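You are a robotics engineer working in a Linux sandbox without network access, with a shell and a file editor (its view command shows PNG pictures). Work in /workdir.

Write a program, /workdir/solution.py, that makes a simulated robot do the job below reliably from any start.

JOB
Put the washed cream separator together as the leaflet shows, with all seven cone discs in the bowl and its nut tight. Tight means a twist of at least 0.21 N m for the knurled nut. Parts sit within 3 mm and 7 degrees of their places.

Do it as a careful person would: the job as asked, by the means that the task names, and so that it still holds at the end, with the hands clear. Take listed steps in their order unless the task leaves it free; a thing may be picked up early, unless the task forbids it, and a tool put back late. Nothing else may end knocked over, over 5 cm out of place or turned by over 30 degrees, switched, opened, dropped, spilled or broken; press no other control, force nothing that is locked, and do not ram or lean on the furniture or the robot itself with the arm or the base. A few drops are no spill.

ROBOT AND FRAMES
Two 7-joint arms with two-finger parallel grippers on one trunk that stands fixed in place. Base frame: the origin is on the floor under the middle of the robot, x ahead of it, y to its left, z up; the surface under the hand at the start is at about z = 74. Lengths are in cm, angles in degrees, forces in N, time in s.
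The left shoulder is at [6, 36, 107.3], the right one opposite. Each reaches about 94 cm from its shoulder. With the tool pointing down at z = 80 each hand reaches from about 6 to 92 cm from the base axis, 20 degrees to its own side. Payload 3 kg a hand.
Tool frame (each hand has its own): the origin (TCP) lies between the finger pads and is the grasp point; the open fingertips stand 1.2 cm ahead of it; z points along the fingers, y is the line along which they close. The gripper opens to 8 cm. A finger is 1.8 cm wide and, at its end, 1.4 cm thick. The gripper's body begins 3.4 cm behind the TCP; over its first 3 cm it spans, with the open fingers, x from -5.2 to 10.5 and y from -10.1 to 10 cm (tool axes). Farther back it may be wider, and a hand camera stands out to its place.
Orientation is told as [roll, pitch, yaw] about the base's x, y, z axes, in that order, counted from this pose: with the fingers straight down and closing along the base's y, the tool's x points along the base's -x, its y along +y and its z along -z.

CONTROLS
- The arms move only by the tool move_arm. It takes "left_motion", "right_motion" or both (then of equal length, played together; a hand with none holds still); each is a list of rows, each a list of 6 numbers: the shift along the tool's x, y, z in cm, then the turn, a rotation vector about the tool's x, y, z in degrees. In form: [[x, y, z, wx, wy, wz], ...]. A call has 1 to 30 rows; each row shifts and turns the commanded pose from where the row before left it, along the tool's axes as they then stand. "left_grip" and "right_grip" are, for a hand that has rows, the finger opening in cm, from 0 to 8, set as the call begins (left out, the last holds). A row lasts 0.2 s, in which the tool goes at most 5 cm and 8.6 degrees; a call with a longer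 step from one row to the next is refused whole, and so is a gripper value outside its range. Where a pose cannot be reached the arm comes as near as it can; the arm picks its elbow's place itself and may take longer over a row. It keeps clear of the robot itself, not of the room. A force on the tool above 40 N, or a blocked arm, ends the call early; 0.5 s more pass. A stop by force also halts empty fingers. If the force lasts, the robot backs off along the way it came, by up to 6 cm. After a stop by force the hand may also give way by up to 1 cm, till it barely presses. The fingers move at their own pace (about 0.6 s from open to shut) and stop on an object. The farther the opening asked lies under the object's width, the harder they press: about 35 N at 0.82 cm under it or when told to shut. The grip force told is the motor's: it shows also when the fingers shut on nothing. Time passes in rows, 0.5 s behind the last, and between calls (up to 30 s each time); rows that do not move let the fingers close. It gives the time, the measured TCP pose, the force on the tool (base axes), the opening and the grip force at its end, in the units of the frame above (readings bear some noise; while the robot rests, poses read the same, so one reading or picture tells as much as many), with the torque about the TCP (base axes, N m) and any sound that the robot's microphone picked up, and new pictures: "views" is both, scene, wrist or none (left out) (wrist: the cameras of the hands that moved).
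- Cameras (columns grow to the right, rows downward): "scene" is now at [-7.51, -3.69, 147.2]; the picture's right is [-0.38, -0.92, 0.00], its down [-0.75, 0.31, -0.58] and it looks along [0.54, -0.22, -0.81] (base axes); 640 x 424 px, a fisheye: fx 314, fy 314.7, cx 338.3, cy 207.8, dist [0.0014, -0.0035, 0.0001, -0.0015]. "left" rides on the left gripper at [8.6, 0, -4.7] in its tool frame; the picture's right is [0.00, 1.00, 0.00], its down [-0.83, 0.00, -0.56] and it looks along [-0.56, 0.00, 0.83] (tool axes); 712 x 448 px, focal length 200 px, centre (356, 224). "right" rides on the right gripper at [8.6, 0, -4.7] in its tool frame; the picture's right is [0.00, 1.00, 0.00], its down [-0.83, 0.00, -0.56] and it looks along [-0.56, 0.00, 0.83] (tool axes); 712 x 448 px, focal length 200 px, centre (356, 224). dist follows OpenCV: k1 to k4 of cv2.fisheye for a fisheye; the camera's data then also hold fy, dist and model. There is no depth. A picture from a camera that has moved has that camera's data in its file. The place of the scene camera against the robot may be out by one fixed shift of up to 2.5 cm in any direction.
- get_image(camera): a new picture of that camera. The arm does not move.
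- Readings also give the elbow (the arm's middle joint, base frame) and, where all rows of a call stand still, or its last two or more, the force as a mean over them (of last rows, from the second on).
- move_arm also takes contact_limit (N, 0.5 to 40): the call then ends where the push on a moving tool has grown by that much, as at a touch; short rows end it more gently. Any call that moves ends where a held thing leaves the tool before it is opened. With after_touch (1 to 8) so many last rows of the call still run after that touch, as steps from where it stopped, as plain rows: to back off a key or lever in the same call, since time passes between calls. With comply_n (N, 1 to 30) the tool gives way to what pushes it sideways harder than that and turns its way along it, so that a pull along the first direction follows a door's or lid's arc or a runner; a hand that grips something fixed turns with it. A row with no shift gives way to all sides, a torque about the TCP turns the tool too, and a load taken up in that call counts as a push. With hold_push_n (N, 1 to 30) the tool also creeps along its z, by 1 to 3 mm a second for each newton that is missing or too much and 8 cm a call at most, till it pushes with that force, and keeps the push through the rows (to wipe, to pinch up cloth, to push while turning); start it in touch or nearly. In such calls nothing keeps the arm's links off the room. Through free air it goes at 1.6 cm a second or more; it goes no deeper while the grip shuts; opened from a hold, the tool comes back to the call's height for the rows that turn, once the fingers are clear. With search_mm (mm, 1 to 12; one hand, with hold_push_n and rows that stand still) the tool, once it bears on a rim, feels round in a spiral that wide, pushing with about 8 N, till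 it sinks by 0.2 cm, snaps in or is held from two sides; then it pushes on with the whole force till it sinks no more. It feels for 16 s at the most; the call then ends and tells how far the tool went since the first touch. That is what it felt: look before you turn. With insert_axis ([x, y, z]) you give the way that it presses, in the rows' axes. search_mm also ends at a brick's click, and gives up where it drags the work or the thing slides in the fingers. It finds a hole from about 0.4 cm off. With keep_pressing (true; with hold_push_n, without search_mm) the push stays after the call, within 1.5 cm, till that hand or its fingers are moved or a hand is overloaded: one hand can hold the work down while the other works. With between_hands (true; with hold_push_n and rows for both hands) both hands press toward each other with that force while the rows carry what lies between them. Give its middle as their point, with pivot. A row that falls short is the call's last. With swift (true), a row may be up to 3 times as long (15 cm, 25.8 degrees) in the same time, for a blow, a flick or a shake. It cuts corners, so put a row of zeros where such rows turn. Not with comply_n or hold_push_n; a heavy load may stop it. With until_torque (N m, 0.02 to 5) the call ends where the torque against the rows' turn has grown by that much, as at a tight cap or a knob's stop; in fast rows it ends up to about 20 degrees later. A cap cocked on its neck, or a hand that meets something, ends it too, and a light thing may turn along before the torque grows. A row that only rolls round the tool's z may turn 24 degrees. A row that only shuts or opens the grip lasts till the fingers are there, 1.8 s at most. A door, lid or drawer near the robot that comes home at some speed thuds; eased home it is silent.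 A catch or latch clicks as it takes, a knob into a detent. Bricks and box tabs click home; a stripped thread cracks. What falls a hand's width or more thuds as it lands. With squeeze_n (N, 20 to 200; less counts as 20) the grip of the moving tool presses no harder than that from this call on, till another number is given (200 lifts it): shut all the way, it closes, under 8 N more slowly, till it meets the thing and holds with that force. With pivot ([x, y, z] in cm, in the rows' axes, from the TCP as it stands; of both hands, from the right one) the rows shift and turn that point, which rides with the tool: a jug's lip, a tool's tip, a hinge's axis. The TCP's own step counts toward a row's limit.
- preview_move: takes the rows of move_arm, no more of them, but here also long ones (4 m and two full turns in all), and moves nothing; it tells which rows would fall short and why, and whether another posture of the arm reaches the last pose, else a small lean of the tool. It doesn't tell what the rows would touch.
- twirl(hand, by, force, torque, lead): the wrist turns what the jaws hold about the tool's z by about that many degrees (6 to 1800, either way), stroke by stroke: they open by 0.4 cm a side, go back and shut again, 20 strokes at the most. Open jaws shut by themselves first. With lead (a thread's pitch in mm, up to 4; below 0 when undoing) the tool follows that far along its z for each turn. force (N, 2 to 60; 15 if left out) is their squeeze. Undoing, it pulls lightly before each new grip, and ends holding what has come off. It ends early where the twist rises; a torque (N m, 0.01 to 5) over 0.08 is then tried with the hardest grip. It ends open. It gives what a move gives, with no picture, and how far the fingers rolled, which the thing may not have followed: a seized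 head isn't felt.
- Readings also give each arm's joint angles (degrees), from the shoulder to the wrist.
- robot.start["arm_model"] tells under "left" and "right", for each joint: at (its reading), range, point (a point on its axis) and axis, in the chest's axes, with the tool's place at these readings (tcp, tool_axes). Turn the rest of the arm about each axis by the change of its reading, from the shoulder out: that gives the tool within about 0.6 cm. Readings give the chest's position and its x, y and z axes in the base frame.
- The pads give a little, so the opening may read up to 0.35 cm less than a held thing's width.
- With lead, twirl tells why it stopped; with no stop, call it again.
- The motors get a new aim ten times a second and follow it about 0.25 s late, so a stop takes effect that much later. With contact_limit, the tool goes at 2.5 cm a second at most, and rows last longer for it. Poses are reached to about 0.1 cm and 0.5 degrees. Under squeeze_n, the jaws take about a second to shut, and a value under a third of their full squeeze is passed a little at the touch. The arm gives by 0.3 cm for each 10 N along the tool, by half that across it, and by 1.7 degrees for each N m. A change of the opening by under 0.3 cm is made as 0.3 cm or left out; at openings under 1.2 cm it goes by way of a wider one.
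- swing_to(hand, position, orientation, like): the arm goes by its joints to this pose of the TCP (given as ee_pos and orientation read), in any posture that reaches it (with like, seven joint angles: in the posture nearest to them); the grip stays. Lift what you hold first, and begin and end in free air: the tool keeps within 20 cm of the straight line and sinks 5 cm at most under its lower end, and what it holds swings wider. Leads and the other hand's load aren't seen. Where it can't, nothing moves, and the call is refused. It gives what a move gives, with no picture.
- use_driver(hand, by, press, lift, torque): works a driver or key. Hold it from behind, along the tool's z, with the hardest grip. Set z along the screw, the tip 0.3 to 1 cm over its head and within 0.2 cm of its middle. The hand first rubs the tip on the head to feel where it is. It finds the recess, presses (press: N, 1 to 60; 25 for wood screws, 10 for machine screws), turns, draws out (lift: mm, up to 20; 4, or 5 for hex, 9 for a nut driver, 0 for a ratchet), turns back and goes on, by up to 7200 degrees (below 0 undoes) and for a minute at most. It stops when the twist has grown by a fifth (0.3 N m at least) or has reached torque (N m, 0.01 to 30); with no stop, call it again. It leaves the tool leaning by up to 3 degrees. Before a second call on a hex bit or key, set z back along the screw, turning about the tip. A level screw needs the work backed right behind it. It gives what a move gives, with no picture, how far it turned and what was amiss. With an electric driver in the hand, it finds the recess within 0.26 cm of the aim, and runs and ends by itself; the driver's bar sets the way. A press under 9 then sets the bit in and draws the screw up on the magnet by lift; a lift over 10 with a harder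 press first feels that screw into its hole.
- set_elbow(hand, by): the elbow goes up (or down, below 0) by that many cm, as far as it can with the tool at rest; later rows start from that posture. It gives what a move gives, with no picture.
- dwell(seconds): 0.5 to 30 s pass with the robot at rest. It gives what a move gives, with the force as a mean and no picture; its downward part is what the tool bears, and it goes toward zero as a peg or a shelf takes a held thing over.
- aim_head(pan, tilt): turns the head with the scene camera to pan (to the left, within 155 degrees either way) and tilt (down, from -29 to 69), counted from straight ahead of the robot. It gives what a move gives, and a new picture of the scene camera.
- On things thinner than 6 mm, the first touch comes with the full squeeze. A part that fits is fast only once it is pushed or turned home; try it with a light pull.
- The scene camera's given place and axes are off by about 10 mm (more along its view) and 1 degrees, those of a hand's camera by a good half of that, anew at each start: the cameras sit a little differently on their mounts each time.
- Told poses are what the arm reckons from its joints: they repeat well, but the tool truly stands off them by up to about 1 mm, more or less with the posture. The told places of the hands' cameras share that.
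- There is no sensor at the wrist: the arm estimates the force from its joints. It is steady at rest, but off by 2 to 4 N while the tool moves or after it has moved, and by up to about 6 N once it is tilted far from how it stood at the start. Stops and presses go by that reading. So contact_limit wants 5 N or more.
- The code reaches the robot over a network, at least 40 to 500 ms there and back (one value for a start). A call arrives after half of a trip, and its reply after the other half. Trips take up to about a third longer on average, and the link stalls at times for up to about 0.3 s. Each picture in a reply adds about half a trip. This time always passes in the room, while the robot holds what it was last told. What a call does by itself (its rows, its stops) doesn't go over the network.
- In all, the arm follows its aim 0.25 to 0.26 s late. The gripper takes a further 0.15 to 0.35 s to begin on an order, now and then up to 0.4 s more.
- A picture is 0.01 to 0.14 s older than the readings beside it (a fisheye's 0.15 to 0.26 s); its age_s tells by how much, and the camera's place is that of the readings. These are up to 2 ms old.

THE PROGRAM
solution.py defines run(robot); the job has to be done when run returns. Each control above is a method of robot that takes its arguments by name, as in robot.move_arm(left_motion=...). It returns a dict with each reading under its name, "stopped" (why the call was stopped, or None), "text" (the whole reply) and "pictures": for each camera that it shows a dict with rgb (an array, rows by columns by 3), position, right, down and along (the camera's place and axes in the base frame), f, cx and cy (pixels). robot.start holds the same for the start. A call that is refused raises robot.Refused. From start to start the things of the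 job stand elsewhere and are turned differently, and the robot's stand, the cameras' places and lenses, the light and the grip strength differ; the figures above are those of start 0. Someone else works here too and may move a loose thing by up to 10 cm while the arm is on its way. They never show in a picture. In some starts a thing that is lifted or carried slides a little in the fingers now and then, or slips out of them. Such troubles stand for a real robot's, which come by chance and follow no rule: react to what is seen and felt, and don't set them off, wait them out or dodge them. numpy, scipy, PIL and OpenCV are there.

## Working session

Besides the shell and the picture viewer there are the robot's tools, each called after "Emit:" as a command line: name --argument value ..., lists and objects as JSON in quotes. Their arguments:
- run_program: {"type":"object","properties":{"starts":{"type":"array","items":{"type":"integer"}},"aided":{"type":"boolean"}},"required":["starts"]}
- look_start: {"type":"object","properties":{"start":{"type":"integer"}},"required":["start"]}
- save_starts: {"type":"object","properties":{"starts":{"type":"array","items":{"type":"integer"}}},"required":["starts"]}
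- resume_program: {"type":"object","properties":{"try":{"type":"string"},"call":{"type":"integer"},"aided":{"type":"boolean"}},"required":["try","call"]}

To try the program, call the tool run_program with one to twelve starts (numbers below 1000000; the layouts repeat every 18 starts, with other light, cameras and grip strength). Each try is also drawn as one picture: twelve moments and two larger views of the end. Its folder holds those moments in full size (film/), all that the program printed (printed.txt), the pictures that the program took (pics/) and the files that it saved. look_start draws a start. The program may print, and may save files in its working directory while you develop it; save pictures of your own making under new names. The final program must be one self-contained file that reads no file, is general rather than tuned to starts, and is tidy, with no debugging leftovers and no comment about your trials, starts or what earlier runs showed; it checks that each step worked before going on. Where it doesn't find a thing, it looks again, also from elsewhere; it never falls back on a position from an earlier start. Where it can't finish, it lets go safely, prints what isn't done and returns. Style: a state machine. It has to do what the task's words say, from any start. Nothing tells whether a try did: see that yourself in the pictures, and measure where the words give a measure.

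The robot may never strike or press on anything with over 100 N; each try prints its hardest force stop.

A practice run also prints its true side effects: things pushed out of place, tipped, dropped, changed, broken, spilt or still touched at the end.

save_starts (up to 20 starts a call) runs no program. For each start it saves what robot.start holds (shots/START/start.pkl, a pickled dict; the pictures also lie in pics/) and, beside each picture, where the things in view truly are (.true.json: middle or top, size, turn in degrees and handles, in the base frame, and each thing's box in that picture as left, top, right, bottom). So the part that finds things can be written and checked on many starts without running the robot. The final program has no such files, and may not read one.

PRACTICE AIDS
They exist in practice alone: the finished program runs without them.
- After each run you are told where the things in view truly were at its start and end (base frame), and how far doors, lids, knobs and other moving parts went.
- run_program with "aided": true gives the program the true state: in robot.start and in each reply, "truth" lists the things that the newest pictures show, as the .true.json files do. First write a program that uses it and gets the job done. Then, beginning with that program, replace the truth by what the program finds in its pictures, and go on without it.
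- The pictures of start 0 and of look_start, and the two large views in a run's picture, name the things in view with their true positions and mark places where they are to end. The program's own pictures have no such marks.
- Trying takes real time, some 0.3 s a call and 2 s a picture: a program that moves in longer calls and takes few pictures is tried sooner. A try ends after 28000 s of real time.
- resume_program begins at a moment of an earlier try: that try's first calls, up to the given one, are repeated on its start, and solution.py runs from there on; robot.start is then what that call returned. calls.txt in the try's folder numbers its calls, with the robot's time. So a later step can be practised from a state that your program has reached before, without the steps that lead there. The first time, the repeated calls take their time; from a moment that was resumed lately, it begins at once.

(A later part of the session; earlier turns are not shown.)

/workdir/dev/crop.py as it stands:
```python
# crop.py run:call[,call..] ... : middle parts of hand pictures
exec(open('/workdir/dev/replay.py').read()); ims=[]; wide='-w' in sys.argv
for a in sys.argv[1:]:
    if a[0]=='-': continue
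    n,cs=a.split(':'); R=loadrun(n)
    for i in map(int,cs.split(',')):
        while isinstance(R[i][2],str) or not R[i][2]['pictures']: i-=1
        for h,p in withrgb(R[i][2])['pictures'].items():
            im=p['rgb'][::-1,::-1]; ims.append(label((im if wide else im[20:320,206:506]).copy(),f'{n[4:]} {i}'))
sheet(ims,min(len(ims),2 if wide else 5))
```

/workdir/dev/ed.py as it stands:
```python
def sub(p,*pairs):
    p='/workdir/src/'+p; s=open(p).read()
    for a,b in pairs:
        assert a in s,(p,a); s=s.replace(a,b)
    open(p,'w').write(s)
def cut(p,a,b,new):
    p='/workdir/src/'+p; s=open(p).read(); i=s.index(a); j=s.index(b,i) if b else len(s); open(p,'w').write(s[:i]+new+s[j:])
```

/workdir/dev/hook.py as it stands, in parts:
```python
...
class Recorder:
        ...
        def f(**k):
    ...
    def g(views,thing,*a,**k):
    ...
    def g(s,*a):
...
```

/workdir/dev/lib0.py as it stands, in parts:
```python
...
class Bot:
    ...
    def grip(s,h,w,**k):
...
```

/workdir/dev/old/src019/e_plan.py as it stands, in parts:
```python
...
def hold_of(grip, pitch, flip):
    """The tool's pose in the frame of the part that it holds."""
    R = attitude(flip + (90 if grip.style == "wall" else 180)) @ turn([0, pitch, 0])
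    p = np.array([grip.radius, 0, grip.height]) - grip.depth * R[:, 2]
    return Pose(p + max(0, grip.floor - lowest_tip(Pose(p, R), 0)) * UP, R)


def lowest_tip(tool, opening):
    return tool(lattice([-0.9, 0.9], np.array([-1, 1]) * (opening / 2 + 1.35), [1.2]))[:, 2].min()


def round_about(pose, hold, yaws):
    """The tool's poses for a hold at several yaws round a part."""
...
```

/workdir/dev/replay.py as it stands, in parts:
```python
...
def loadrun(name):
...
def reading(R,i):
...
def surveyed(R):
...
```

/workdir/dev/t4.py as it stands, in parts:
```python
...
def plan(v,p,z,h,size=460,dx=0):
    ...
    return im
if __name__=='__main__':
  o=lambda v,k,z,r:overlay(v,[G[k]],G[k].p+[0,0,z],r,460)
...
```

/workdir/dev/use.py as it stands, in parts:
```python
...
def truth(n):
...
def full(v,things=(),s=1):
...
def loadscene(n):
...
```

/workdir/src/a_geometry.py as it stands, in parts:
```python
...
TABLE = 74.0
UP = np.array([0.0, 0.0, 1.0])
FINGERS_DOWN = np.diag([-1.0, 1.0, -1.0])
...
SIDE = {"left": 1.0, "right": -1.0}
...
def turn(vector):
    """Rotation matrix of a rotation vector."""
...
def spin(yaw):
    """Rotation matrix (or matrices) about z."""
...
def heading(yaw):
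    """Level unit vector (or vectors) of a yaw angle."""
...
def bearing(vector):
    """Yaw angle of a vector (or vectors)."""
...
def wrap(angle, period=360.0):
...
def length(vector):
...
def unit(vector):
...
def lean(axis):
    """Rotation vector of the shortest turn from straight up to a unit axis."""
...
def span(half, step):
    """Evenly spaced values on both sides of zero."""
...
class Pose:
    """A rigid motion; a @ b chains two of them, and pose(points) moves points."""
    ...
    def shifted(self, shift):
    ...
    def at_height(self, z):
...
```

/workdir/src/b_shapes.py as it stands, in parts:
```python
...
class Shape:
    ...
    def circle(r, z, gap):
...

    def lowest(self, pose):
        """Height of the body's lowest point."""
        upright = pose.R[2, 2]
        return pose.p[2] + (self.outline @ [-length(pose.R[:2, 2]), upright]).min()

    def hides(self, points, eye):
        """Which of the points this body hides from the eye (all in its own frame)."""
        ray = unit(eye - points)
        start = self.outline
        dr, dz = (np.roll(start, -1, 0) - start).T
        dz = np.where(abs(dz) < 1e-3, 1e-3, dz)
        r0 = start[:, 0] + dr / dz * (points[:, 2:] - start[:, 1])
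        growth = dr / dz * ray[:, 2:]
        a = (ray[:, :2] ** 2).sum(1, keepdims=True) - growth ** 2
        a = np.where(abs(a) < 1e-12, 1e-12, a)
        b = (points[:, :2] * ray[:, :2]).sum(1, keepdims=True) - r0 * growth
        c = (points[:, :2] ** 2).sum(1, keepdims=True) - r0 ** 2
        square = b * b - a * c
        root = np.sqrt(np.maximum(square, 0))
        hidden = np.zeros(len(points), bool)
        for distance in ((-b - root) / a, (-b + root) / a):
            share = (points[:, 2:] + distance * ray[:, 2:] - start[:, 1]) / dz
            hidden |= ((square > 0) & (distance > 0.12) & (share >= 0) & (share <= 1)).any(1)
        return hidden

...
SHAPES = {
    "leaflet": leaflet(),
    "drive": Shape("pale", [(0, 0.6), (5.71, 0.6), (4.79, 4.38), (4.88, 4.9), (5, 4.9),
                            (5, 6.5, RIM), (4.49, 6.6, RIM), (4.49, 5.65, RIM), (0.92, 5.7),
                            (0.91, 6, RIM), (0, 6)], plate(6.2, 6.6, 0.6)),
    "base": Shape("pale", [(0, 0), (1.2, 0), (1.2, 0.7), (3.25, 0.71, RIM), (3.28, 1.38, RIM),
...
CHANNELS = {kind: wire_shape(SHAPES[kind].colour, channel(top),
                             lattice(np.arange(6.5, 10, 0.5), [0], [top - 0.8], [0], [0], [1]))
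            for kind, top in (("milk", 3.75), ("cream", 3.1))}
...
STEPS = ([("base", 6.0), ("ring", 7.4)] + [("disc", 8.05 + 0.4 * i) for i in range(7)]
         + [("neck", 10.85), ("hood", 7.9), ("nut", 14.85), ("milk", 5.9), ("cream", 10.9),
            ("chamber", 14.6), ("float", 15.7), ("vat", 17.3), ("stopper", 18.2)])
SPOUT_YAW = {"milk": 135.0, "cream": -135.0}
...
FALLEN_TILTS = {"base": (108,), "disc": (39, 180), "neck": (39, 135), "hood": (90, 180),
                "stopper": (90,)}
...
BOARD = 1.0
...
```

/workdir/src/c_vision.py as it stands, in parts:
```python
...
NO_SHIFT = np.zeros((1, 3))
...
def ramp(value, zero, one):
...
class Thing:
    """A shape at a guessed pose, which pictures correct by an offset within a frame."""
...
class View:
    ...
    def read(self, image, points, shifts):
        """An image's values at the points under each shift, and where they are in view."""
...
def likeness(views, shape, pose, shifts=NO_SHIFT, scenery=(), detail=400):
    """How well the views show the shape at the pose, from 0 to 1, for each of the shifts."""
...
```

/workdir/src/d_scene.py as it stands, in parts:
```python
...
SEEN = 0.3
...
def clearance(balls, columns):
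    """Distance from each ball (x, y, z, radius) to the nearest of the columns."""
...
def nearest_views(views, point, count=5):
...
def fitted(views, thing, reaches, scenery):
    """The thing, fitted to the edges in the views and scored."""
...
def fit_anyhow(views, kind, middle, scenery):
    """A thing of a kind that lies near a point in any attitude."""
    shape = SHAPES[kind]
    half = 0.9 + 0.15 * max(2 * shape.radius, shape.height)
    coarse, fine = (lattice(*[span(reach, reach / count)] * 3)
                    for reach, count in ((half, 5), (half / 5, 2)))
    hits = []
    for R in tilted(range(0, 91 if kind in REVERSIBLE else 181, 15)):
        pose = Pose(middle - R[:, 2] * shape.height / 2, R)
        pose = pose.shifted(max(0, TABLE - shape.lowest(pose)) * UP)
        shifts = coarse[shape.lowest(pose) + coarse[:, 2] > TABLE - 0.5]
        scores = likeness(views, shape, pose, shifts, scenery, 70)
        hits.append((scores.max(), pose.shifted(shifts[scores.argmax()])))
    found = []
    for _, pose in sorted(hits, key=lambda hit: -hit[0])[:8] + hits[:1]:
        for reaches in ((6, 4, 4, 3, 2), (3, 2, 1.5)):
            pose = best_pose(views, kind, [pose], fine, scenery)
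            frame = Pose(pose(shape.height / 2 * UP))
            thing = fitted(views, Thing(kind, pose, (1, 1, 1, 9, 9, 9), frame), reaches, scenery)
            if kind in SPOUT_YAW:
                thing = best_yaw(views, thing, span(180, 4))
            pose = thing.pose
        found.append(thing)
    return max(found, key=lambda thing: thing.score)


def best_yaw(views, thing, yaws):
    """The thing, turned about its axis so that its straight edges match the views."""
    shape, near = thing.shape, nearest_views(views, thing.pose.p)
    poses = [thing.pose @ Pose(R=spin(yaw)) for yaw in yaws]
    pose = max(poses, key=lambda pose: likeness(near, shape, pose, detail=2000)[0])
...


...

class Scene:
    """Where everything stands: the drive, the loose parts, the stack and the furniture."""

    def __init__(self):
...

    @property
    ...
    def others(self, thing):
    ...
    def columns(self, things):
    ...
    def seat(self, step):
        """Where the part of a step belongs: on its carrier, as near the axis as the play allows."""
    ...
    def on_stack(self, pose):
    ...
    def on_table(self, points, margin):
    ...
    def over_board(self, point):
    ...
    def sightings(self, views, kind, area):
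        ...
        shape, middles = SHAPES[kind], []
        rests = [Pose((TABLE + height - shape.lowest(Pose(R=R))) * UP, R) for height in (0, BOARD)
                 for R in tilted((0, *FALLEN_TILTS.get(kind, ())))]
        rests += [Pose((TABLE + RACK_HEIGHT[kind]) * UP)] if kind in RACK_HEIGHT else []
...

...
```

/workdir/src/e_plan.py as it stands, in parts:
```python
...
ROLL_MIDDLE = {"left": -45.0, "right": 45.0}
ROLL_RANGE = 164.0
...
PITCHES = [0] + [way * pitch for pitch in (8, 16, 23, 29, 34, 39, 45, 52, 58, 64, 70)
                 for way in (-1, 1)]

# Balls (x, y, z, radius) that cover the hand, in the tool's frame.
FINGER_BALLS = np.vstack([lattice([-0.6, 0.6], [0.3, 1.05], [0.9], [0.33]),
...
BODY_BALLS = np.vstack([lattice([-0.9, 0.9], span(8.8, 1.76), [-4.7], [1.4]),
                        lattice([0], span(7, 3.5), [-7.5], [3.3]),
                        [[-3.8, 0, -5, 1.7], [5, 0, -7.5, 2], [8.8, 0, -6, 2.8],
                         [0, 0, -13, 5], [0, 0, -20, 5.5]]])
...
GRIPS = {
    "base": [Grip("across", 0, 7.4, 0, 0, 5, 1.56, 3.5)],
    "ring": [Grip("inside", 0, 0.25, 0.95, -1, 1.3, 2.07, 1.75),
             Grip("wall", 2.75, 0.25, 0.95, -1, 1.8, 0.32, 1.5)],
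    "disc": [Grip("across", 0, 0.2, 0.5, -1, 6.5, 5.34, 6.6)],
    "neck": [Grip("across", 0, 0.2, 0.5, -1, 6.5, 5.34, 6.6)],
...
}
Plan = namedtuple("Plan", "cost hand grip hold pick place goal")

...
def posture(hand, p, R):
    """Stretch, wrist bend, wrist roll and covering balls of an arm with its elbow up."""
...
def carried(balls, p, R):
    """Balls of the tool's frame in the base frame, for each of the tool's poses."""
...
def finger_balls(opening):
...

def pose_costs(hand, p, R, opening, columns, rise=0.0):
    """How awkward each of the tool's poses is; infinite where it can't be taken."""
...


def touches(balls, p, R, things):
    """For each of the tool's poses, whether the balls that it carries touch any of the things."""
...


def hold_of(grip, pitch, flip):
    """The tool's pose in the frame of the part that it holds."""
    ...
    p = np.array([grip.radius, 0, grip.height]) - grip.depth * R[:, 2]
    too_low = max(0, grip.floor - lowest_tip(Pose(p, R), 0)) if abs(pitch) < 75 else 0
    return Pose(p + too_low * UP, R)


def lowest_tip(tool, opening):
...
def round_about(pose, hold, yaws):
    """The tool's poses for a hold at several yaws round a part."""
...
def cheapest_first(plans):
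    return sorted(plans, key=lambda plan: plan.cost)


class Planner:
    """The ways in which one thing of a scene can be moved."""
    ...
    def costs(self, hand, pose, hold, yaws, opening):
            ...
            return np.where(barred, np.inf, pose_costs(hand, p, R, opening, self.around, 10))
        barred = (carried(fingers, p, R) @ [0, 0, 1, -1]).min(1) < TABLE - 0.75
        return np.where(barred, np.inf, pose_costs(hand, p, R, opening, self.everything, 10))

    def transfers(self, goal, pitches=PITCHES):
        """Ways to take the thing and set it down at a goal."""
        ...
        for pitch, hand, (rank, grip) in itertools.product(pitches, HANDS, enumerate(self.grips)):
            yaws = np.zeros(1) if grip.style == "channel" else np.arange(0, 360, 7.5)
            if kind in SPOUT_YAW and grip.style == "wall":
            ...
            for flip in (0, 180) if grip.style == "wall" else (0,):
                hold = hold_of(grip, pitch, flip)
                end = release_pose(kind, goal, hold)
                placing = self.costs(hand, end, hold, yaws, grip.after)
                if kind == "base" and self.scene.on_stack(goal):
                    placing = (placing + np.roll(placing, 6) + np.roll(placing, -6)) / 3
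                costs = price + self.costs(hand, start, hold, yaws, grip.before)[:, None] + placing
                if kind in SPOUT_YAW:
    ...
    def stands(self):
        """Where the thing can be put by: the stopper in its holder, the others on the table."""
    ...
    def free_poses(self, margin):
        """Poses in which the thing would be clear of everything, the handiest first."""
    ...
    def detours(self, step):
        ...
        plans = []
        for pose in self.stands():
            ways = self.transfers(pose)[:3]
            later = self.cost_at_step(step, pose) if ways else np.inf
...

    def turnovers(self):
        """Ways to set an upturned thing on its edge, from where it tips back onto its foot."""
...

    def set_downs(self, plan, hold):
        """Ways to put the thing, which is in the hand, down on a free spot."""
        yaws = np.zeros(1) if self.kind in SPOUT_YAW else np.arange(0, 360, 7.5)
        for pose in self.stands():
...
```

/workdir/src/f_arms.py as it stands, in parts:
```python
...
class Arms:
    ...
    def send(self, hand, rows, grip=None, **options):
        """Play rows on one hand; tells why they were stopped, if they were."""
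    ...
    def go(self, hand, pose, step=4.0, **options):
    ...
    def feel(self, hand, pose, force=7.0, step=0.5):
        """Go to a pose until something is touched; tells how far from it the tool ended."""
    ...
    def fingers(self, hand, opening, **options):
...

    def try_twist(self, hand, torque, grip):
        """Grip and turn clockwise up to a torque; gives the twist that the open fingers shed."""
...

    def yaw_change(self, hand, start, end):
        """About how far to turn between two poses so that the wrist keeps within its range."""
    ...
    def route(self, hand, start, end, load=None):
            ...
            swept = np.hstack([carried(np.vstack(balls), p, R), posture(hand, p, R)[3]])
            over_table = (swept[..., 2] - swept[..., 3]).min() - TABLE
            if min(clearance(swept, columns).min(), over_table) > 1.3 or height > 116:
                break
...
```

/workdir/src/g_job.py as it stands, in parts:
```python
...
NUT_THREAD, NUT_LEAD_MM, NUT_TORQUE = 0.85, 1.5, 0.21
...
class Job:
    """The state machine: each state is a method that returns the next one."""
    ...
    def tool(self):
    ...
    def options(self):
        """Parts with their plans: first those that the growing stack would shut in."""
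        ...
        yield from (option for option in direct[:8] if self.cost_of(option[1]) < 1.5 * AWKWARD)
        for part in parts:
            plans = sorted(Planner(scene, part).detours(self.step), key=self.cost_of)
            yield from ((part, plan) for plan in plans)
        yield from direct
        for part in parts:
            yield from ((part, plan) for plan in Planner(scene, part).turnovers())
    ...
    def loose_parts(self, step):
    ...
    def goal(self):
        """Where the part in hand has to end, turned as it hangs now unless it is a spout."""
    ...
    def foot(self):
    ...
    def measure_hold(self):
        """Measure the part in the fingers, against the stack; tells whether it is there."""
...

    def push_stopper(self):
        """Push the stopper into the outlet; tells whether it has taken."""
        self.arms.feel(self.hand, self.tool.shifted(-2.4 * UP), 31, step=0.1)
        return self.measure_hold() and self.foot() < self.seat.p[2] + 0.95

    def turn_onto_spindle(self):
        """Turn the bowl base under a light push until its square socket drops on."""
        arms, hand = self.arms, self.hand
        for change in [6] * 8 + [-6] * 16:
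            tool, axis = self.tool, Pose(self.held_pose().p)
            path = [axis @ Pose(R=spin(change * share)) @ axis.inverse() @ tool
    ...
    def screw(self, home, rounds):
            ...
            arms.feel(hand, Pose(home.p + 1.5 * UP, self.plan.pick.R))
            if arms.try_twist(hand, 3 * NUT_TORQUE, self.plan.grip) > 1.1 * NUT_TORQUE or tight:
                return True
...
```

```bash
cd /workdir && cat > /tmp/e.py <<'EOF'
exec(open('/workdir/dev/ed.py').read())
cut('d_scene.py','''def best_yaw(''','''class Scene:''','''def yaw_scores(views, thing, yaws, scenery=()):
    """How well a thing's straight edges match the views when it is turned by each of the yaws."""
    shape = thing.shape
    if thing.kind in CHANNELS:
        shape, scenery = CHANNELS[thing.kind], [thing, *scenery]
    return np.array([likeness(views, shape, thing.pose @ Pose(R=spin(yaw)), NO_SHIFT, scenery,
                              2000)[0] for yaw in yaws])


def best_yaw(views, thing, yaws):
    """The thing, turned about its axis so that its straight edges match the views."""
    near = nearest_views(views, thing.pose.p, 6)
    pose = thing.pose @ Pose(R=spin(yaws[yaw_scores(near, thing, yaws).argmax()]))
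    return fitted(near, Thing(thing.kind, pose), (3, 2, 1.5), ())


def spout_turn(views, spout, scenery):
    """How far a spout's channel is seen turned from the spout's pose; NaN if it isn't seen."""
    yaws = span(180, 1.5)
    scores = yaw_scores(views, spout, yaws, scenery)
    return yaws[scores.argmax()] if scores.max() > SEEN else np.nan


''')
cut('f_arms.py','''    def try_twist(''','''    def yaw_change(''','''    def twist(self, hand):
        return self.reading[hand + "_wrist_torque"][2]

    def try_twist(self, hand, torque, grip):
        """Grip and turn clockwise in small steps, up to a torque; gives the most that was felt."""
        gripped = abs(self.fingers(hand, 0, squeeze_n=200) - grip.width) < 0.4
        twists = [self.twist(hand)]
        while gripped and len(twists) < 10 and twists[-1] - twists[0] < torque:
            self.send(hand, [[0, 0, 0, 0, 0, 1.2]] * 4)
            twists.append(self.twist(hand))
        self.fingers(hand, grip.after)
        return max(twists) - max(twists[0], self.twist(hand))

''')
sub('g_job.py',('''arms.try_twist(hand, 3 * NUT_TORQUE,''','''arms.try_twist(hand, 2 * NUT_TORQUE,'''))
cut('g_job.py','''    def push_stopper(''','''    def turn_onto_spindle''','''    def push_stopper(self):
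        """Push the stopper into the outlet and centre the vat by it; tells whether it has taken."""
        self.arms.feel(self.hand, self.tool.shifted(-2.4 * UP), 31, step=0.1)
        if not self.measure_hold() or self.foot() > self.seat.p[2] + 0.95:
            return False
        aside = (self.part.middle - self.scene.drive.pose.p) * [1, 1, 0]
        self.arms.go(self.hand, self.tool.shifted(-min(0.2, length(aside)) * unit(aside)), 0.05)
        return True

''')
EOF
python3 /tmp/e.py && ./build.sh && cat > /tmp/h.py <<'EOF'
import sys; exec(open('/workdir/dev/replay.py').read())
oy=yaw_scores
def yaw_scores(v,t,y,s=()):
    r=oy(v,t,y,s)
    if t.kind!='drive': print('   ',t.kind,'%.2f %.2f'%(r.max(),r[abs(wrap(y-y[r.argmax()]))>20].max()),end='')
    return r
for n in sys.argv[1:]:
    R=loadrun(n)
    try: J=surveyed(R)
    except End as e: print(n,'no replay',e); continue
    T={t.kind:t for t in truth(int(n.split('start')[1]))}
    print(' ',n,[round(wrap(t.pose.yaw-T[t.kind].pose.yaw),1) for t in J.scene.loose if t.kind in SPOUT_YAW],round(J.scene.drive.pose.yaw,2),flush=True)
EOF
export OMP_NUM_THREADS=1; (python3 /tmp/h.py 023_start47 023_start48 023_start49 023_start50 021_start36 021_start46  > /tmp/h1.txt 2>&1 &  python3 /tmp/h.py 023_start52 023_start53 023_start57 023_start64 021_start42 021_start43 > /tmp/h2.txt 2>&1; wait); cat /tmp/h1.txt /tmp/h2.txt; sed -n '60,200p' dev/use.py | grep -n -A12 'def fits\|def finds' | head -60; cat dev/grab2.py
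```

```text
    milk 0.36 0.04    cream 0.28 0.00  023_start47 [-0.0, 0.3] 0.01
    milk 0.51 0.00    cream 0.62 0.01  023_start48 [-0.7, -0.6] -0.11
    cream 0.69 0.02    milk 0.60 0.02  023_start49 [0.4, 0.3] -0.06
    cream 0.68 0.02    milk 0.53 0.01  023_start50 [0.3, 0.0] 0.06
    milk 0.60 0.02    cream 0.43 0.00  021_start36 [0.8, 0.1] -0.08
    cream 0.61 0.01    milk 0.53 0.02  021_start46 [-0.2, 0.3] -0.05
    cream 0.63 0.01    milk 0.60 0.01  023_start52 [0.0, 0.2] -0.07
    milk 0.52 0.03    cream 0.64 0.01  023_start53 [-0.2, -0.3] -0.04
    cream 0.44 0.00    milk 0.56 0.02  023_start57 [0.1, -0.4] -0.07
    milk 0.41 0.02    cream 0.61 0.01  023_start64 [0.1, -0.2] -0.08
    cream 0.73 0.00    milk 0.57 0.02  021_start42 [-0.0, -0.1] -0.04
    milk 0.55 0.01    cream 0.66 0.01  021_start43 [0.2, -0.1] -0.01
9:def fits(pat='*'):
10-    for f in sorted(glob.glob(f'/workdir/dev/fits/{pat}.pkl')): yield from pickle.load(open(f,'rb'))
11-def unpack(d):
12-    V=[]
13-    for p,m,dr,o in d['views']:
14-        M=Offset([1]*6); M.value=m; p=dict(p,rgb=cv2.imread(p['file'])[...,::-1].copy()); v=View(p,M,o); v.raw=p['rgb']; v.drift.value=dr; v.update(); V.append(v)
15-    T=lambda t:Thing(t[0],Pose(t[1],t[2]))
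16-    return V,T(d['thing']),Pose(*d['tool']),[T(t) for t in d['others']],T(d['found'])
17:def finds(pat='*'):
18-    for f in sorted(glob.glob(f'/workdir/dev/finds/{pat}.pkl')): yield from pickle.load(open(f,'rb'))
19-def unpack2(d):
20-    V=[]
21-    for p,m,dr,o in d['views']:
22-        M=Offset([1]*6); M.value=m; p=dict(p,rgb=cv2.imread(p['file'])[...,::-1].copy()); v=View(p,M,o); v.raw=p['rgb']; v.drift.value=dr; v.update(); V.append(v)
23-    T=lambda t:Thing(t[0],Pose(t[1],t[2])); S=Scene(); S.drive=T(d['drive']); S.loose=[T(t) for t in d['loose']]; S.stack=[T(t) for t in d['stack']]; S.boards,S.pegs,S.furniture=d['fixed']; S.holder=Pose(d['holder'])
24-    return V,S
# replay a run; store inputs of strays / fit_anyhow and scenes at GiveUp -> dev/finds/RUN.pkl
import sys; exec(open('/workdir/dev/replay.py').read())
name=sys.argv[1]; R=loadrun(name); os.makedirs('/tmp/rr'+name,exist_ok=True); os.makedirs('/workdir/dev/finds',exist_ok=True); os.chdir('/tmp/rr'+name)
if len(sys.argv)>2: R=R[:int(sys.argv[2])]
G={'__name__':'old'}; exec(open(f'/workdir/runs/{name}/solution.py').read(),G); OUT=[]
V=G['View']; init=V.__init__
def i2(s,p,m,o): init(s,p,m,o); s.pic={k:v for k,v in p.items() if k!='rgb'}
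V.__init__=i2
T=lambda t:(t.kind,t.pose.p,t.pose.R)
def rec(n,views,kind,**k):
    S=G['DEV']['job'].scene; c=len(G['REC'])-1; tr={}
    for x in R[max(0,c-9):c+1]:
        if not isinstance(x[2],str) and x[2]['pictures']:
            for y in x[2].get('truth',[]):
                if KN.get(y['name'])==kind: tr[tuple(y['centre'])]=y['tilt']
    tr=[(np.array(p),t) for p,t in tr.items() if not any(o.kind==kind and length(o.middle-p)<.8 for o in S.things)]
    OUT.append(dict(run=name,call=c,name=n,kind=kind,views=[(v.pic,v.mount.value.copy(),v.drift.value.copy(),v.opening) for v in views],drive=T(S.drive),loose=[T(x) for x in S.loose],stack=[T(x) for x in S.stack],truth=tr,fixed=(S.boards,S.pegs,S.furniture),holder=S.holder.p,**k))
st=G['Scene'].strays
def s2(S,views,kind): m=st(S,views,kind); rec('strays',views,kind,out=m); return m
G['Scene'].strays=s2; fa=G['fit_anyhow']
def f2(views,kind,middle,sc): t=fa(views,kind,middle,sc); rec('anyhow',views,kind,middle=middle,out=T(t),score=t.score); return t
G['fit_anyhow']=f2; G['run'](Fake(R)); pickle.dump(OUT,open(f'/workdir/dev/finds/{name}.pkl','wb')); print(name,len(OUT))
```

```bash
cd /workdir && export OMP_NUM_THREADS=1; python3 dev/rec.py 023_start64 178 189 | cut -c1-130;python3 dev/rec.py 023_start64 213 222 | cut -c1-130; python3 dev/rec.py 023_start64 246 250 | cut -c1-130; python3 dev/rec.py 023_start64 308 318 | cut -c1-130; python3 dev/crop.py 023_start64:178,184,212,217,245,274,279,307,313
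```

```text
178 get_image left 
179 l t358 6 [55.69 25.58 79.19] -150/10 w 6.44 F [2. 0. 1.] {'contact_limit': 7.0} 
180 l t360 7 [55.62 25.48 76.27] -150/11 w 6.44 F [1. 0. 1.] {'contact_limit': 7.0} 
181 l t361 1 [55.59 25.56 76.19] -150/11 w 5.3 F [2. 0. 1.] {'squeeze_n': 25, 'left_grip': 0.0} 
182 l t368 30 [65.23 38.66 81.21] -24/55 w 5.3 F [2. 0. 1.]  
183 l t369 1 [65.34 38.65 79.28] -24/55 w 5.3 F [3. 0. 2.]  
184 get_image left 
185 l t370 1 [65.14 38.8  79.28] -23/57 w 5.3 F [ 4. -1.  2.]  
186 l t372 10 [65.12 38.8  76.32] -24/57 w 4.52 F [3. 1. 2.] {'contact_limit': 7.0} d pose is now the measured one
187 l t378 25 [67.77 37.44 75.93] -25/34 w 0.0 F [1. 0. 1.] {'contact_limit': 22} 
188 l t379 1 [67.85 37.52 76.01] -25/34 w 6.5 F [3. 3. 4.] {'left_grip': 6.6} 
213 l t444 6 [62.21 41.01 79.05] -157/28 w 6.44 F [ 2. -1.  1.] {'contact_limit': 7.0} 
214 l t446 6 [62.18 41.   76.01] -158/28 w 6.44 F [1. 1. 2.] {'contact_limit': 7.0} 
215 l t447 1 [62.2  40.98 76.04] -158/28 w 5.26 F [2. 0. 2.] {'squeeze_n': 25, 'left_grip': 0.0} 
216 l t453 28 [63.15 40.85 79.45] -21/55 w 5.26 F [ 3. -0.  1.]  
217 get_image left 
218 l t454 1 [63.11 40.73 79.47] -21/55 w 5.26 F [3. 1. 2.]  
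219 l t456 5 [63.17 40.79 78.13] -21/55 w 5.26 F [ 2. -1.  1.] {'contact_limit': 7.0} 
220 l t461 25 [66.36 39.34 76.86] -25/38 w 5.26 F [ 1. -0.  1.] {'contact_limit': 22} 
221 l t463 1 [66.35 39.31 76.77] -25/38 w 6.55 F [1. 0. 1.] {'left_grip': 6.6} 
246 l t525 6 [64.65 41.34 79.03] -143/29 w 6.46 F [ 4. -0.  2.] {'contact_limit': 7.0} 
247 l t527 6 [64.69 41.17 76.11] -143/29 w 6.46 F [3. 1. 3.] {'contact_limit': 7.0} 
248 l t530 1 [64.68 41.17 76.1 ] -143/29 w 0.0 F [3. 0. 2.] {'squeeze_n': 25, 'left_grip': 0.0} 
249 l t531 1 [64.68 41.17 76.1 ] -143/29 w 6.44 F [3. 1. 2.] {'left_grip': 6.5} 
308 l t681 6 [67.87 41.96 79.07] -173/30 w 6.48 F [ 3. -1.  1.] {'contact_limit': 7.0} 
309 l t683 6 [67.89 42.03 76.06] -172/30 w 6.48 F [3. 2. 2.] {'contact_limit': 7.0} 
310 l t684 1 [67.86 42.03 76.1 ] -172/31 w 5.28 F [2. 0. 2.] {'squeeze_n': 25, 'left_grip': 0.0} 
311 l t691 30 [67.28 41.56 78.89] 13/23 w 5.28 F [ 3.  2. -0.]  
312 l t696 25 [66.9  41.11 79.47] 159/54 w 5.28 F [ 4.  1. -0.]  
313 get_image left 
314 l t698 1 [66.8  41.13 79.54] 159/48 w 5.28 F [ 4.  1. -1.]  
315 l t701 11 [66.81 41.07 76.88] 159/48 w 5.28 F [2. 1. 0.] {'contact_limit': 7.0} , as far along as the tool got
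316 l t706 25 [64.93 41.95 76.42] 156/32 w 5.17 F [3. 1. 6.] {'contact_limit': 22} 
317 l t708 1 [64.97 41.94 76.54] 156/32 w 6.54 F [4. 1. 2.] {'left_grip': 6.6} 
```

View /workdir/pics/m.png

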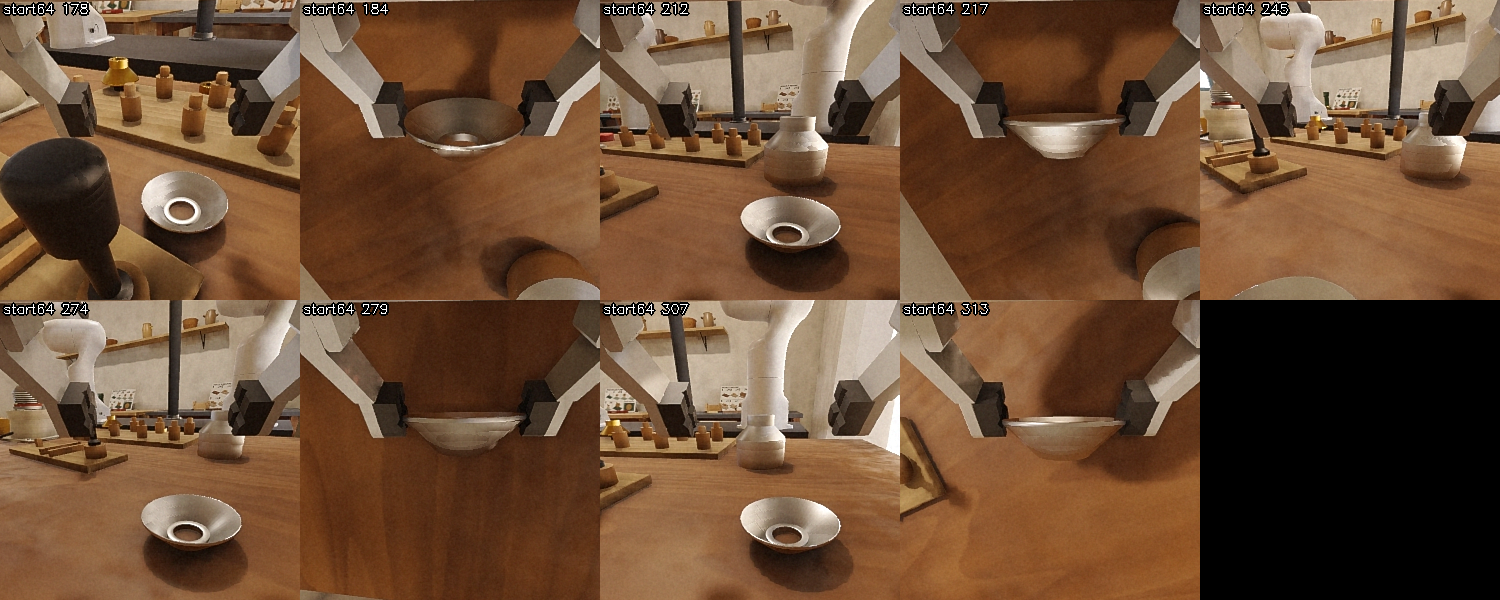

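```bash
cd /workdir && cat dev/t_plan.py; sed -n '60,68p' dev/use.py; grep -h "left the tool" -B0 runs/0{18,19,20,21,23}_*/log.txt | wc -l; for f in runs/0{18,19,20,21,22,23}_*/log.txt; do grep -h anyhow $f | awk '{print $3, $0}' | sed -E 's/^([a-z]+) .*tilt ([0-9]+) score ([0-9.]+).*/\1 \2 \3/' | awk '$3>0.33{printf "%s:%s ",$1,$2}'; done
```

```text
exec(open('/workdir/dev/use.py').read())
class Rb: start={}
for n in (map(int,sys.argv[1:]) if sys.argv[1:] else range(18)):
    J=Job(Rb); S=J.scene=loadscene(n); o=''; t0=time.time()
    while J.step<len(STEPS):
        x=next(J.options(),None); k=STEPS[J.step][0]
        if not x: o+=k+':NONE '; t=J.loose_parts(J.step)[0]
        else:
            t,P=x; J.hand=P.hand; tilt=Pose(R=P.place.R@FINGERS_DOWN).tilt
            o+=(t.kind[:2]+':' if t.kind!='disc' else '')+P.hand[0].upper()+(f"{tilt:.0f}" if tilt>1 else '')+(f"({P.cost:.0f})" if P.cost>6 else '')+('* ' if not S.on_stack(P.goal) else ' ')
            if not S.on_stack(P.goal): S.loose[S.loose.index(t)]=Thing(t.kind,P.goal); continue
        S.loose.remove(t); S.stack.append(Thing(k,S.seat(J.step)))
    print(n,o,round(time.time()-t0),flush=True)
    for x in range(20,125,20):
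        for y in range(-80,90,20): cv2.circle(im,(int((90-y)/res),int((125-x)/res)),3 if (x,y)==(60,0) else 1,(0,255,0),-1)
    return im
def loadscene(n):
    d=pickle.load(open(f'/workdir/dev/scene{n%18}.pkl','rb')); S=Scene(); T=[Thing(k,Pose(p,R)) for k,p,R in d['things']]
    S.drive,S.loose=T[0],T[1:]; S.boards,S.pegs,S.furniture=([[*c[:7],-np.inf,c[-1]] for c in d[k]] for k in ('boards','pegs','furniture')); return S
def toolstr(t):
    u=Pose(R=t.R@FINGERS_DOWN); return f'{u.yaw:.0f}/{u.tilt:.0f}'
def fits(pat='*'):
29
nut:3 nut:4 nut:3 nut:5 nut:0 nut:2 nut:3 nut:4 nut:4 nut:3 nut:3 nut:4 nut:5 nut:3 nut:1 nut:1 nut:1 nut:1 nut:1 base:0 nut:1 hood:0 hood:0 hood:1 cream:3 chamber:1 base:123 milk:0 milk:0 cream:1 chamber:1 float:1 vat:0 stopper:110 stopper:89 stopper:92 milk:10 milk:0 cream:0 chamber:1 float:2 vat:0 stopper:1 base:0 ring:14 disc:39 disc:61 disc:89 disc:178 disc:133 disc:68 disc:89 disc:178 disc:179 disc:178 disc:178 disc:178 disc:178 disc:178 disc:179 disc:179 neck:1 milk:0 cream:0 chamber:0 float:0 vat:0 stopper:0 base:5 ring:1 disc:2 disc:40 disc:1 neck:0 hood:0 hood:0 nut:2 milk:0 cream:0 chamber:0 float:1 vat:1 stopper:98 milk:0 cream:0 chamber:0 float:1 vat:0 stopper:1 base:106 milk:0 milk:0 cream:0 chamber:0 float:8 vat:0 nut:3 milk:0 nut:2 cream:0 base:0 milk:0 stopper:98 stopper:97 hood:0 disc:178 disc:179 disc:179 disc:179 disc:179 disc:2 disc:1 chamber:0 
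```

```bash
cd /workdir && cat > dev/t_fall.py <<'EOF'
# offline: can the planner recover a fallen part?  t_fall.py kind tilt count
exec(open('/workdir/dev/use.py').read())
class Rb: start={}
kind,tilt,N=sys.argv[1],float(sys.argv[2]),int(sys.argv[3]); K=[k for k,_ in STEPS]; step=K.index(kind)+(3 if kind=='disc' else 0); res=[]; t0=time.time()
def case(i):
    rng=np.random.default_rng(i); J=Job(Rb); S=J.scene=loadscene(i); S.holder=Pose([t for t in S.loose if t.kind=='stopper'][0].pose.p); J.set_aside=list(SHAPES)
    while J.step<step: S.loose.remove(J.loose_parts(J.step)[0]); S.stack.append(Thing(K[J.step],S.seat(J.step)))
    t=J.loose_parts(step)[0]; sh=t.shape
    for _ in range(300):
        R=turn(tilt*heading(rng.uniform(0,360))); m=t.pose.p+np.r_[rng.normal(0,6,2),0]; p=Pose(m-R[:,2]*sh.height/2,R); p=p.shifted((TABLE+BOARD*S.over_board(m)-sh.lowest(p))*UP)
        pts=p(np.vstack([sh.circle(r,z,1)[:,:3] for r,z in sh.outline]))
        if clearance(np.insert(pts,3,0,axis=1),S.columns(S.others(t))).min()>-.02 and S.on_table(pts,0).all(): break
    S.loose[S.loose.index(t)]=Thing(kind,p); return J,S,p
if __name__=='__main__':
  for i in range(N):
    J,S,p=case(i); o=[]
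    for _ in range(5):
        x=next(J.options(),None)
        if not x: o.append('NONE'); break
        t,P=x; J.hand=P.hand; J.tried.append(P.pick); tl=lambda q:Pose(R=q.R@FINGERS_DOWN).tilt
        if S.on_stack(P.goal): o.append('ok' if P.cost<12 else 'ok%.0f'%P.cost); break
        o.append('%.0f(%.0f)'%(P.goal.tilt,P.cost)); g=P.goal
        if abs(g.tilt-t.pose.tilt)>3 and g.tilt>3: g=Pose(g.at_height(TABLE).p) if g.tilt<100 else Pose(g.at_height(p.p[2]).p,p.R)
        S.loose[S.loose.index(t)]=Thing(kind,g)
    res.append(f'{i}:'+'>'.join(o))
  print(kind,tilt,'fail',sum('ok' not in r for r in res),'of',N,'%.0fs each'%((time.time()-t0)/N),' '.join(res))
EOF
export OMP_NUM_THREADS=1; ( (for a in "base 108" "stopper 90" "nut 90"; do timeout 280 python3 dev/t_fall.py $a 18; done) > /tmp/h1.txt 2>&1 & (for a in "disc 180" "hood 90" "neck 135"; do timeout 280 python3 dev/t_fall.py $a 18; done) > /tmp/h2.txt 2>&1; wait); cat /tmp/h1.txt /tmp/h2.txt
```

```text
Still running in the background as job /tmp/bash_jobs.1000/3cdb08bbd958 (pid 28911).
```

```bash
cat /tmp/h1.txt /tmp/h2.txt; cd /workdir; OMP_NUM_THREADS=1 timeout 300 python3 -m cProfile -s cumtime dev/t_fall.py stopper 90 3 | head -30 | cut -c1-150
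```

```text
stopper 90.0 fail 9 of 18 13s each 0:0(47)>ok 1:ok24 2:NONE 3:NONE 4:0(48)>ok 5:0(34)>ok 6:NONE 7:NONE 8:NONE 9:NONE 10:25(61)>ok 11:NONE 12:43(54)>ok 13:0(47)>ok 14:NONE 15:0(38)>ok 16:0(33)>ok 17:NONE
disc 180.0 fail 0 of 18 1s each 0:ok 1:ok 2:ok 3:ok 4:ok 5:ok 6:ok 7:ok 8:ok 9:ok 10:ok 11:ok 12:ok 13:ok 14:ok 15:ok 16:ok 17:ok
hood 90.0 fail 5 of 18 14s each 0:ok16 1:0(37)>ok 2:ok16 3:ok15 4:ok15 5:0(54)>ok 6:NONE 7:ok14 8:NONE 9:ok46 10:ok14 11:NONE 12:25(73)>ok 13:ok60 14:ok24 15:NONE 16:0(28)>ok 17:NONE
stopper 90.0 fail 1 of 3 10s each 0:0(47)>ok 1:ok24 2:NONE
         14104353 function calls (13899632 primitive calls) in 29.986 seconds

   Ordered by: cumulative time

   ncalls  tottime  percall  cumtime  percall filename:lineno(function)
    379/1    0.043    0.000   29.988   29.988 {built-in method builtins.exec}
        1    0.000    0.000   29.988   29.988 t_fall.py:1(<module>)
       84    0.000    0.000   29.337    0.349 {built-in method builtins.next}
        7    0.000    0.000   29.336    4.191 <string>:1568(options)
       31    0.087    0.003   29.259    0.944 <string>:1153(transfers)
     3940    0.084    0.000   28.832    0.007 <string>:1143(costs)
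     3940    0.455    0.000   26.702    0.007 <string>:1079(pose_costs)
        1    0.000    0.000   24.769   24.769 <string>:1590(<genexpr>)
        1    0.000    0.000   24.769   24.769 <string>:1220(turnovers)
227812/37708    0.088    0.000   24.762    0.001 {built-in method builtins.sorted}
  127/103    0.000    0.000   24.748    0.240 <string>:1129(cheapest_first)
        4    0.000    0.000   24.747    6.187 <string>:1226(<genexpr>)
     8046    9.997    0.001   20.201    0.003 <string>:675(clearance)
  1352654    8.641    0.000    8.780    0.000 <string>:687(outside)
     7880    1.094    0.000    5.682    0.001 <string>:1046(posture)
    66639    0.878    0.000    2.983    0.000 numeric.py:1556(cross)
   227674    0.582    0.000    2.193    0.000 numeric.py:1482(moveaxis)
        2    0.000    0.000    1.596    0.798 <string>:1209(detours)
       56    0.003    0.000    1.476    0.026 __init__.py:1(<module>)
      150    0.005    0.000    1.408    0.009 <string>:1098(touches)
   455365    0.852    0.000    1.352    0.000 numeric.py:1420(normalize_axis_tuple)
     2784    0.108    0.000    0.968    0.000 <string>:651(columns_of)
   134995    0.120    0.000    0.945    0.000 <string>:60(length)
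   134995    0.460    0.000    0.808    0.000 _linalg.py:2623(norm)
```

```bash
cd /workdir && cat > /tmp/e.py <<'EOF'
exec(open('/workdir/dev/ed.py').read())
cut('b_shapes.py','''    def lowest(self''','''    def hides(self''','''    def lowest(self, pose):
        """The body's lowest point."""
        way = -unit(pose.R[2] * [1, 1, 0])
        corners = pose(self.outline @ np.array([way, UP]))
        return corners[corners[:, 2].argmin()]

    def resting(self, R, height=0.0):
        """The body's pose on a level surface, in an attitude and with its middle over the origin."""
        pose = Pose(-R[:, 2] * self.height / 2, R)
        return pose.shifted((height - self.lowest(pose)[2]) * UP)

    def distance(self, points):
        """Distance from each of the points (in the body's own frame) to its surface."""
        sides = np.roll(self.outline, -1, 0) - self.outline
        gaps = np.c_[length(points[:, :2]), points[:, 2]][:, None] - self.outline
        shares = np.clip((gaps * sides).sum(2) / (sides * sides).sum(1), 0, 1)
        return length(gaps - shares[..., None] * sides).min(1)

''')
sub('d_scene.py',('''        pose = pose.shifted(max(0, TABLE - shape.lowest(pose)) * UP)
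        shifts = coarse[shape.lowest(pose) + coarse[:, 2] > TABLE - 0.5]
''','''        pose = pose.shifted(max(0, TABLE - shape.lowest(pose)[2]) * UP)
        shifts = coarse[shape.lowest(pose)[2] + coarse[:, 2] > TABLE - 0.5]
'''),('''        rests = [Pose((TABLE + height - shape.lowest(Pose(R=R))) * UP, R) for height in (0, BOARD)
''','''        rests = [shape.resting(R, TABLE + height) for height in (0, BOARD)
'''))
sub('e_plan.py',('''                 for way in (-1, 1)]
''','''                 for way in (-1, 1)]
YAWS = np.arange(0, 360, 7.5)
'''),('''"cost hand grip hold pick place goal")''','''"cost hand grip hold pick place goal tips", defaults=(None, None, False))'''),
('''grip.style == "channel" else np.arange(0, 360, 7.5)''','''grip.style == "channel" else YAWS'''),
('''if self.kind in SPOUT_YAW else np.arange(0, 360, 7.5)''','''if self.kind in SPOUT_YAW else YAWS'''),
('''    too_low = max(0, grip.floor - lowest_tip(Pose(p, R), 0)) if abs(pitch) < 75 else 0
    return Pose(p + too_low * UP, R)
''','''    return Pose(p + max(0, grip.floor - lowest_tip(Pose(p, R), 0)) * UP, R)


def fits_hand(shape, grip, hold):
    """Whether a part in a hold keeps clear of the hand, but for the pads."""
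    balls = np.vstack([BODY_BALLS, finger_balls(grip.after)])
    return (shape.distance(hold(balls[:, :3])) > balls[:, 3] - 0.1).all()
'''))
cut('e_plan.py','''def pose_costs(''','''def touches(''','''def arm_costs(hand, p, R):
    """How awkward each of the tool's poses is for the arm; infinite where it is out of reach."""
    stretch, bend, roll, _ = posture(hand, p, R)
    spare = ROLL_RANGE - abs(roll - ROLL_MIDDLE[hand])
    costs = (4 * ramp(stretch, 64, 71) ** 2 + 8 * ramp(stretch, 70.8, 71.6)
             + 4 * ramp(bend, 35, 12) ** 2 + 8 * ramp(bend, 12, 4)
             + 4 * ramp(spare, 55, 12) ** 2 + (roll / 200) ** 2)
    return np.where((stretch > 71.6) | (bend < 4) | (spare < 12), np.inf, costs)


def pose_costs(hand, p, R, opening, columns, rise=0.0):
    """How awkward or tight each of the tool's poses is; infinite where it can't be taken."""
    costs = np.full(len(p), np.inf)
    ok = (R[:, 2, 2] < -0.3) & (over_table(carried(BODY_BALLS, p, R)) > 0.3)
    if ok.any():
        costs[ok] = (arm_costs(hand, p[ok], R[ok]) + arm_costs(hand, p[ok] + rise * UP, R[ok])
                     + 4 * ramp(-SIDE[hand] * p[ok, 1], 8, 30))
    ok = np.isfinite(costs)
    if ok.any():
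        body = np.hstack([carried(BODY_BALLS, p[ok], R[ok]), posture(hand, p[ok], R[ok])[3]])
        room = np.minimum(clearance(body, columns).min(1), over_table(body))
        gap = clearance(carried(finger_balls(opening), p[ok], R[ok]), columns).min(1)
        costs[ok] += np.where((room < 0.3) | (gap < 0.05), np.inf,
                              8 * ramp(room, 2, 0.3) ** 2 + 8 * ramp(gap, 0.7, 0) ** 2)
    return costs


def over_table(balls):
    """Height of the lowest of each set of balls over the table."""
    return (balls[..., 2] - balls[..., 3]).min(-1) - TABLE


''')
sub('e_plan.py',('''(carried(fingers, p, R) @ [0, 0, 1, -1]).min(1) < TABLE - 0.75''','''over_table(carried(fingers, p, R)) < -0.75'''),
('''                hold = hold_of(grip, pitch, flip)
                end =''','''                hold = hold_of(grip, pitch, flip)
                picking = self.costs(hand, start, hold, yaws, grip.before)
                if np.isinf(picking).all():
                    continue
                end ='''),('''price + self.costs(hand, start, hold, yaws, grip.before)[:, None] + placing''','''price + picking[:, None] + placing'''))
sub('f_arms.py',('''            over_table = (swept[..., 2] - swept[..., 3]).min() - TABLE
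            if min(clearance(swept, columns).min(), over_table) > 1.3 or height > 116:''','''            if min(clearance(swept, columns).min(), over_table(swept).min()) > 1.3 or height > 116:'''))
cut('e_plan.py','''    def turnovers(''','''    def set_downs(''','''    def slanted_holds(self):
        """The holds on the thing, at all pitches, in which it fits the hand."""
        holds = [hold_of(self.grips[0], pitch, 0) for pitch in range(-180, 180, 4)]
        return [hold for hold in holds if fits_hand(self.thing.shape, self.grips[0], hold)]

    def slanted_picks(self):
        """Ways to take a fallen thing as it lies, without a goal yet."""
        grip, start, picks = self.grips[0], self.thing.pose, []
        for hand, hold in itertools.product(HANDS, self.slanted_holds()):
            costs = self.costs(hand, start, hold, YAWS, grip.before)
            costs += 30 * round_about(start, hold, YAWS)[1][:, 2, 1] ** 2
            first = Pose(R=spin(YAWS[costs.argmin()])) @ hold
            picks.append(Plan(costs.min(), hand, grip, first, start @ first))
        return cheapest_first(picks)

    def leanings(self, picks, spot, tilt, later=0.0):
        """The picks, completed so that the thing leans at a spot and the pads are level.

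        Later costs, if any, are given for each of the yaws towards which it may lean.
        """
        rest, plans = self.thing.shape.resting(turn([0, tilt, 0])), []
        for pick, side in itertools.product(picks, (-90, 90)):
            leaning = rest @ Pose(R=spin(side - bearing(pick.hold.R[:, 1])))
            costs = later + self.costs(pick.hand, spot, leaning @ pick.hold, YAWS, pick.grip.after)
            goal = spot @ Pose(R=spin(YAWS[costs.argmin()])) @ leaning
            plans.append(pick._replace(cost=pick.cost + costs.min(), place=goal @ pick.hold,
                                       goal=goal))
        return cheapest_first(plans)[:2]

    def turnovers(self):
        """Ways to set a fallen thing on its edge, from where it tips back onto its foot."""
        if self.kind == "stopper":
            return
        picks = sorted(self.slanted_picks(), key=lambda pick: pick.cost - pick.hold.tilt)[:8]
        spots = list(itertools.islice(self.free_poses(margin=4), 6))
        for tilt in range(16, int(min(101, self.thing.pose.tilt - 45)), 7):
            plans = cheapest_first(plan for spot in spots for plan in self.leanings(picks, spot, tilt))
            yield from (plan._replace(tips=tilt > 42) for plan in plans[:4])

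    def relays(self):
        """Ways to move a fallen thing, as it lies, to where it can be taken more from its top."""
        tilt = min(FALLEN_TILTS.get(self.kind, (90, 180)),
                   key=lambda tilt: abs(tilt - self.thing.pose.tilt))
        rest, picks = self.thing.shape.resting(turn([0, tilt, 0])), self.slanted_picks()[:12]
        plans, opening = [], self.grips[0].before
        for spot in itertools.islice(self.free_poses(margin=4 + self.thing.shape.height / 2), 6):
            later = np.min([self.costs(hand, spot, rest @ hold, YAWS, opening) + 180 - hold.tilt
                            for hand in HANDS for hold in self.slanted_holds()], 0)
            plans += self.leanings(picks, spot, tilt, later)
        return cheapest_first(plans)

''')
sub('e_plan.py',('''    return sorted(plans, key=lambda plan: plan.cost)''','''    return sorted((plan for plan in plans if np.isfinite(plan.cost)), key=lambda plan: plan.cost)'''),
('''        for pose in self.stands():
            ways = self.transfers(pose)[:3]''','''        for pose in self.stands() if self.transfers(self.thing.pose) else ():
            ways = self.transfers(pose)[:3]'''))
sub('g_job.py',('''        for part in parts:
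            yield from ((part, plan) for plan in Planner(scene, part).turnovers())
''','''        for part in parts:
            if part.pose.tilt > 60:
                yield from ((part, plan) for plan in Planner(scene, part).turnovers())
                yield from ((part, plan) for plan in Planner(scene, part).relays())
'''))
EOF
python3 /tmp/e.py && ./build.sh && python3 - <<'EOF'
exec(open('/workdir/dev/use.py').read())
for k,G in GRIPS.items():
    for g in G:
        ok=[p for p in range(-180,180,4) if fits_hand(SHAPES[k],g,hold_of(g,p,0))]
        runs=np.split(ok,np.where(np.diff(ok)>4)[0]+1) if ok else []
        print(k,g.style,[(int(r[0]),int(r[-1])) for r in runs])
EOF
sed -i "s/step=K.index(kind)+(3 if kind=='disc' else 0)/step=K.index(kind)+(6 if kind=='disc' else 0)/; s/if abs(g.tilt-t.pose.tilt)>3 and g.tilt>3: .*/if abs(g.tilt-t.pose.tilt)>30 and g.tilt>3: g=Pose(g.at_height(TABLE).p)/" dev/t_fall.py
export OMP_NUM_THREADS=1; ( (for a in "base 108" "stopper 90"; do timeout 250 python3 dev/t_fall.py $a 12; done) > /tmp/h1.txt 2>&1 & (for a in "disc 180" "hood 90"; do timeout 250 python3 dev/t_fall.py $a 12; done) > /tmp/h2.txt 2>&1; wait); cat /tmp/h1.txt /tmp/h2.txt
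```

```text
base across [(-112, 100)]
ring inside [(-180, -160), (-20, 20), (160, 176)]
ring wall [(-180, -124), (-56, 56), (124, 176)]
disc across [(-180, 176)]
neck across [(-180, 176)]
hood across [(-112, 100)]
nut across [(-180, 176)]
milk channel [(-180, 24), (172, 176)]
milk wall [(-60, 60)]
cream channel [(-180, 36), (172, 176)]
cream wall [(-64, 64)]
chamber wall [(-56, 56)]
float across [(-180, 176)]
vat wall [(-52, 52)]
stopper across [(-144, 124)]
base 108.0 fail 11 of 12 1s each 0:NONE 1:NONE 2:23(10)>ok 3:NONE 4:NONE 5:NONE 6:NONE 7:NONE 8:NONE 9:NONE 10:NONE 11:NONE
stopper 90.0 fail 6 of 12 1s each 0:ok45 1:ok24 2:NONE 3:NONE 4:0(48)>ok 5:0(34)>ok 6:NONE 7:NONE 8:NONE 9:NONE 10:90(85)>0(54)>ok 11:90(80)>0(37)>ok
disc 180.0 fail 0 of 12 2s each 0:93(12)>ok 1:100(13)>ok 2:93(12)>ok 3:100(11)>ok 4:180(144)>100(6)>ok 5:93(25)>ok 6:180(152)>100(6)>ok 7:100(16)>ok 8:93(11)>ok 9:180(138)>100(7)>ok 10:180(138)>100(7)>ok 11:93(13)>ok
hood 90.0 fail 2 of 12 1s each 0:ok16 1:0(37)>ok 2:ok16 3:ok15 4:ok15 5:0(54)>ok 6:NONE 7:ok14 8:NONE 9:ok46 10:ok14 11:44(30)>ok
```

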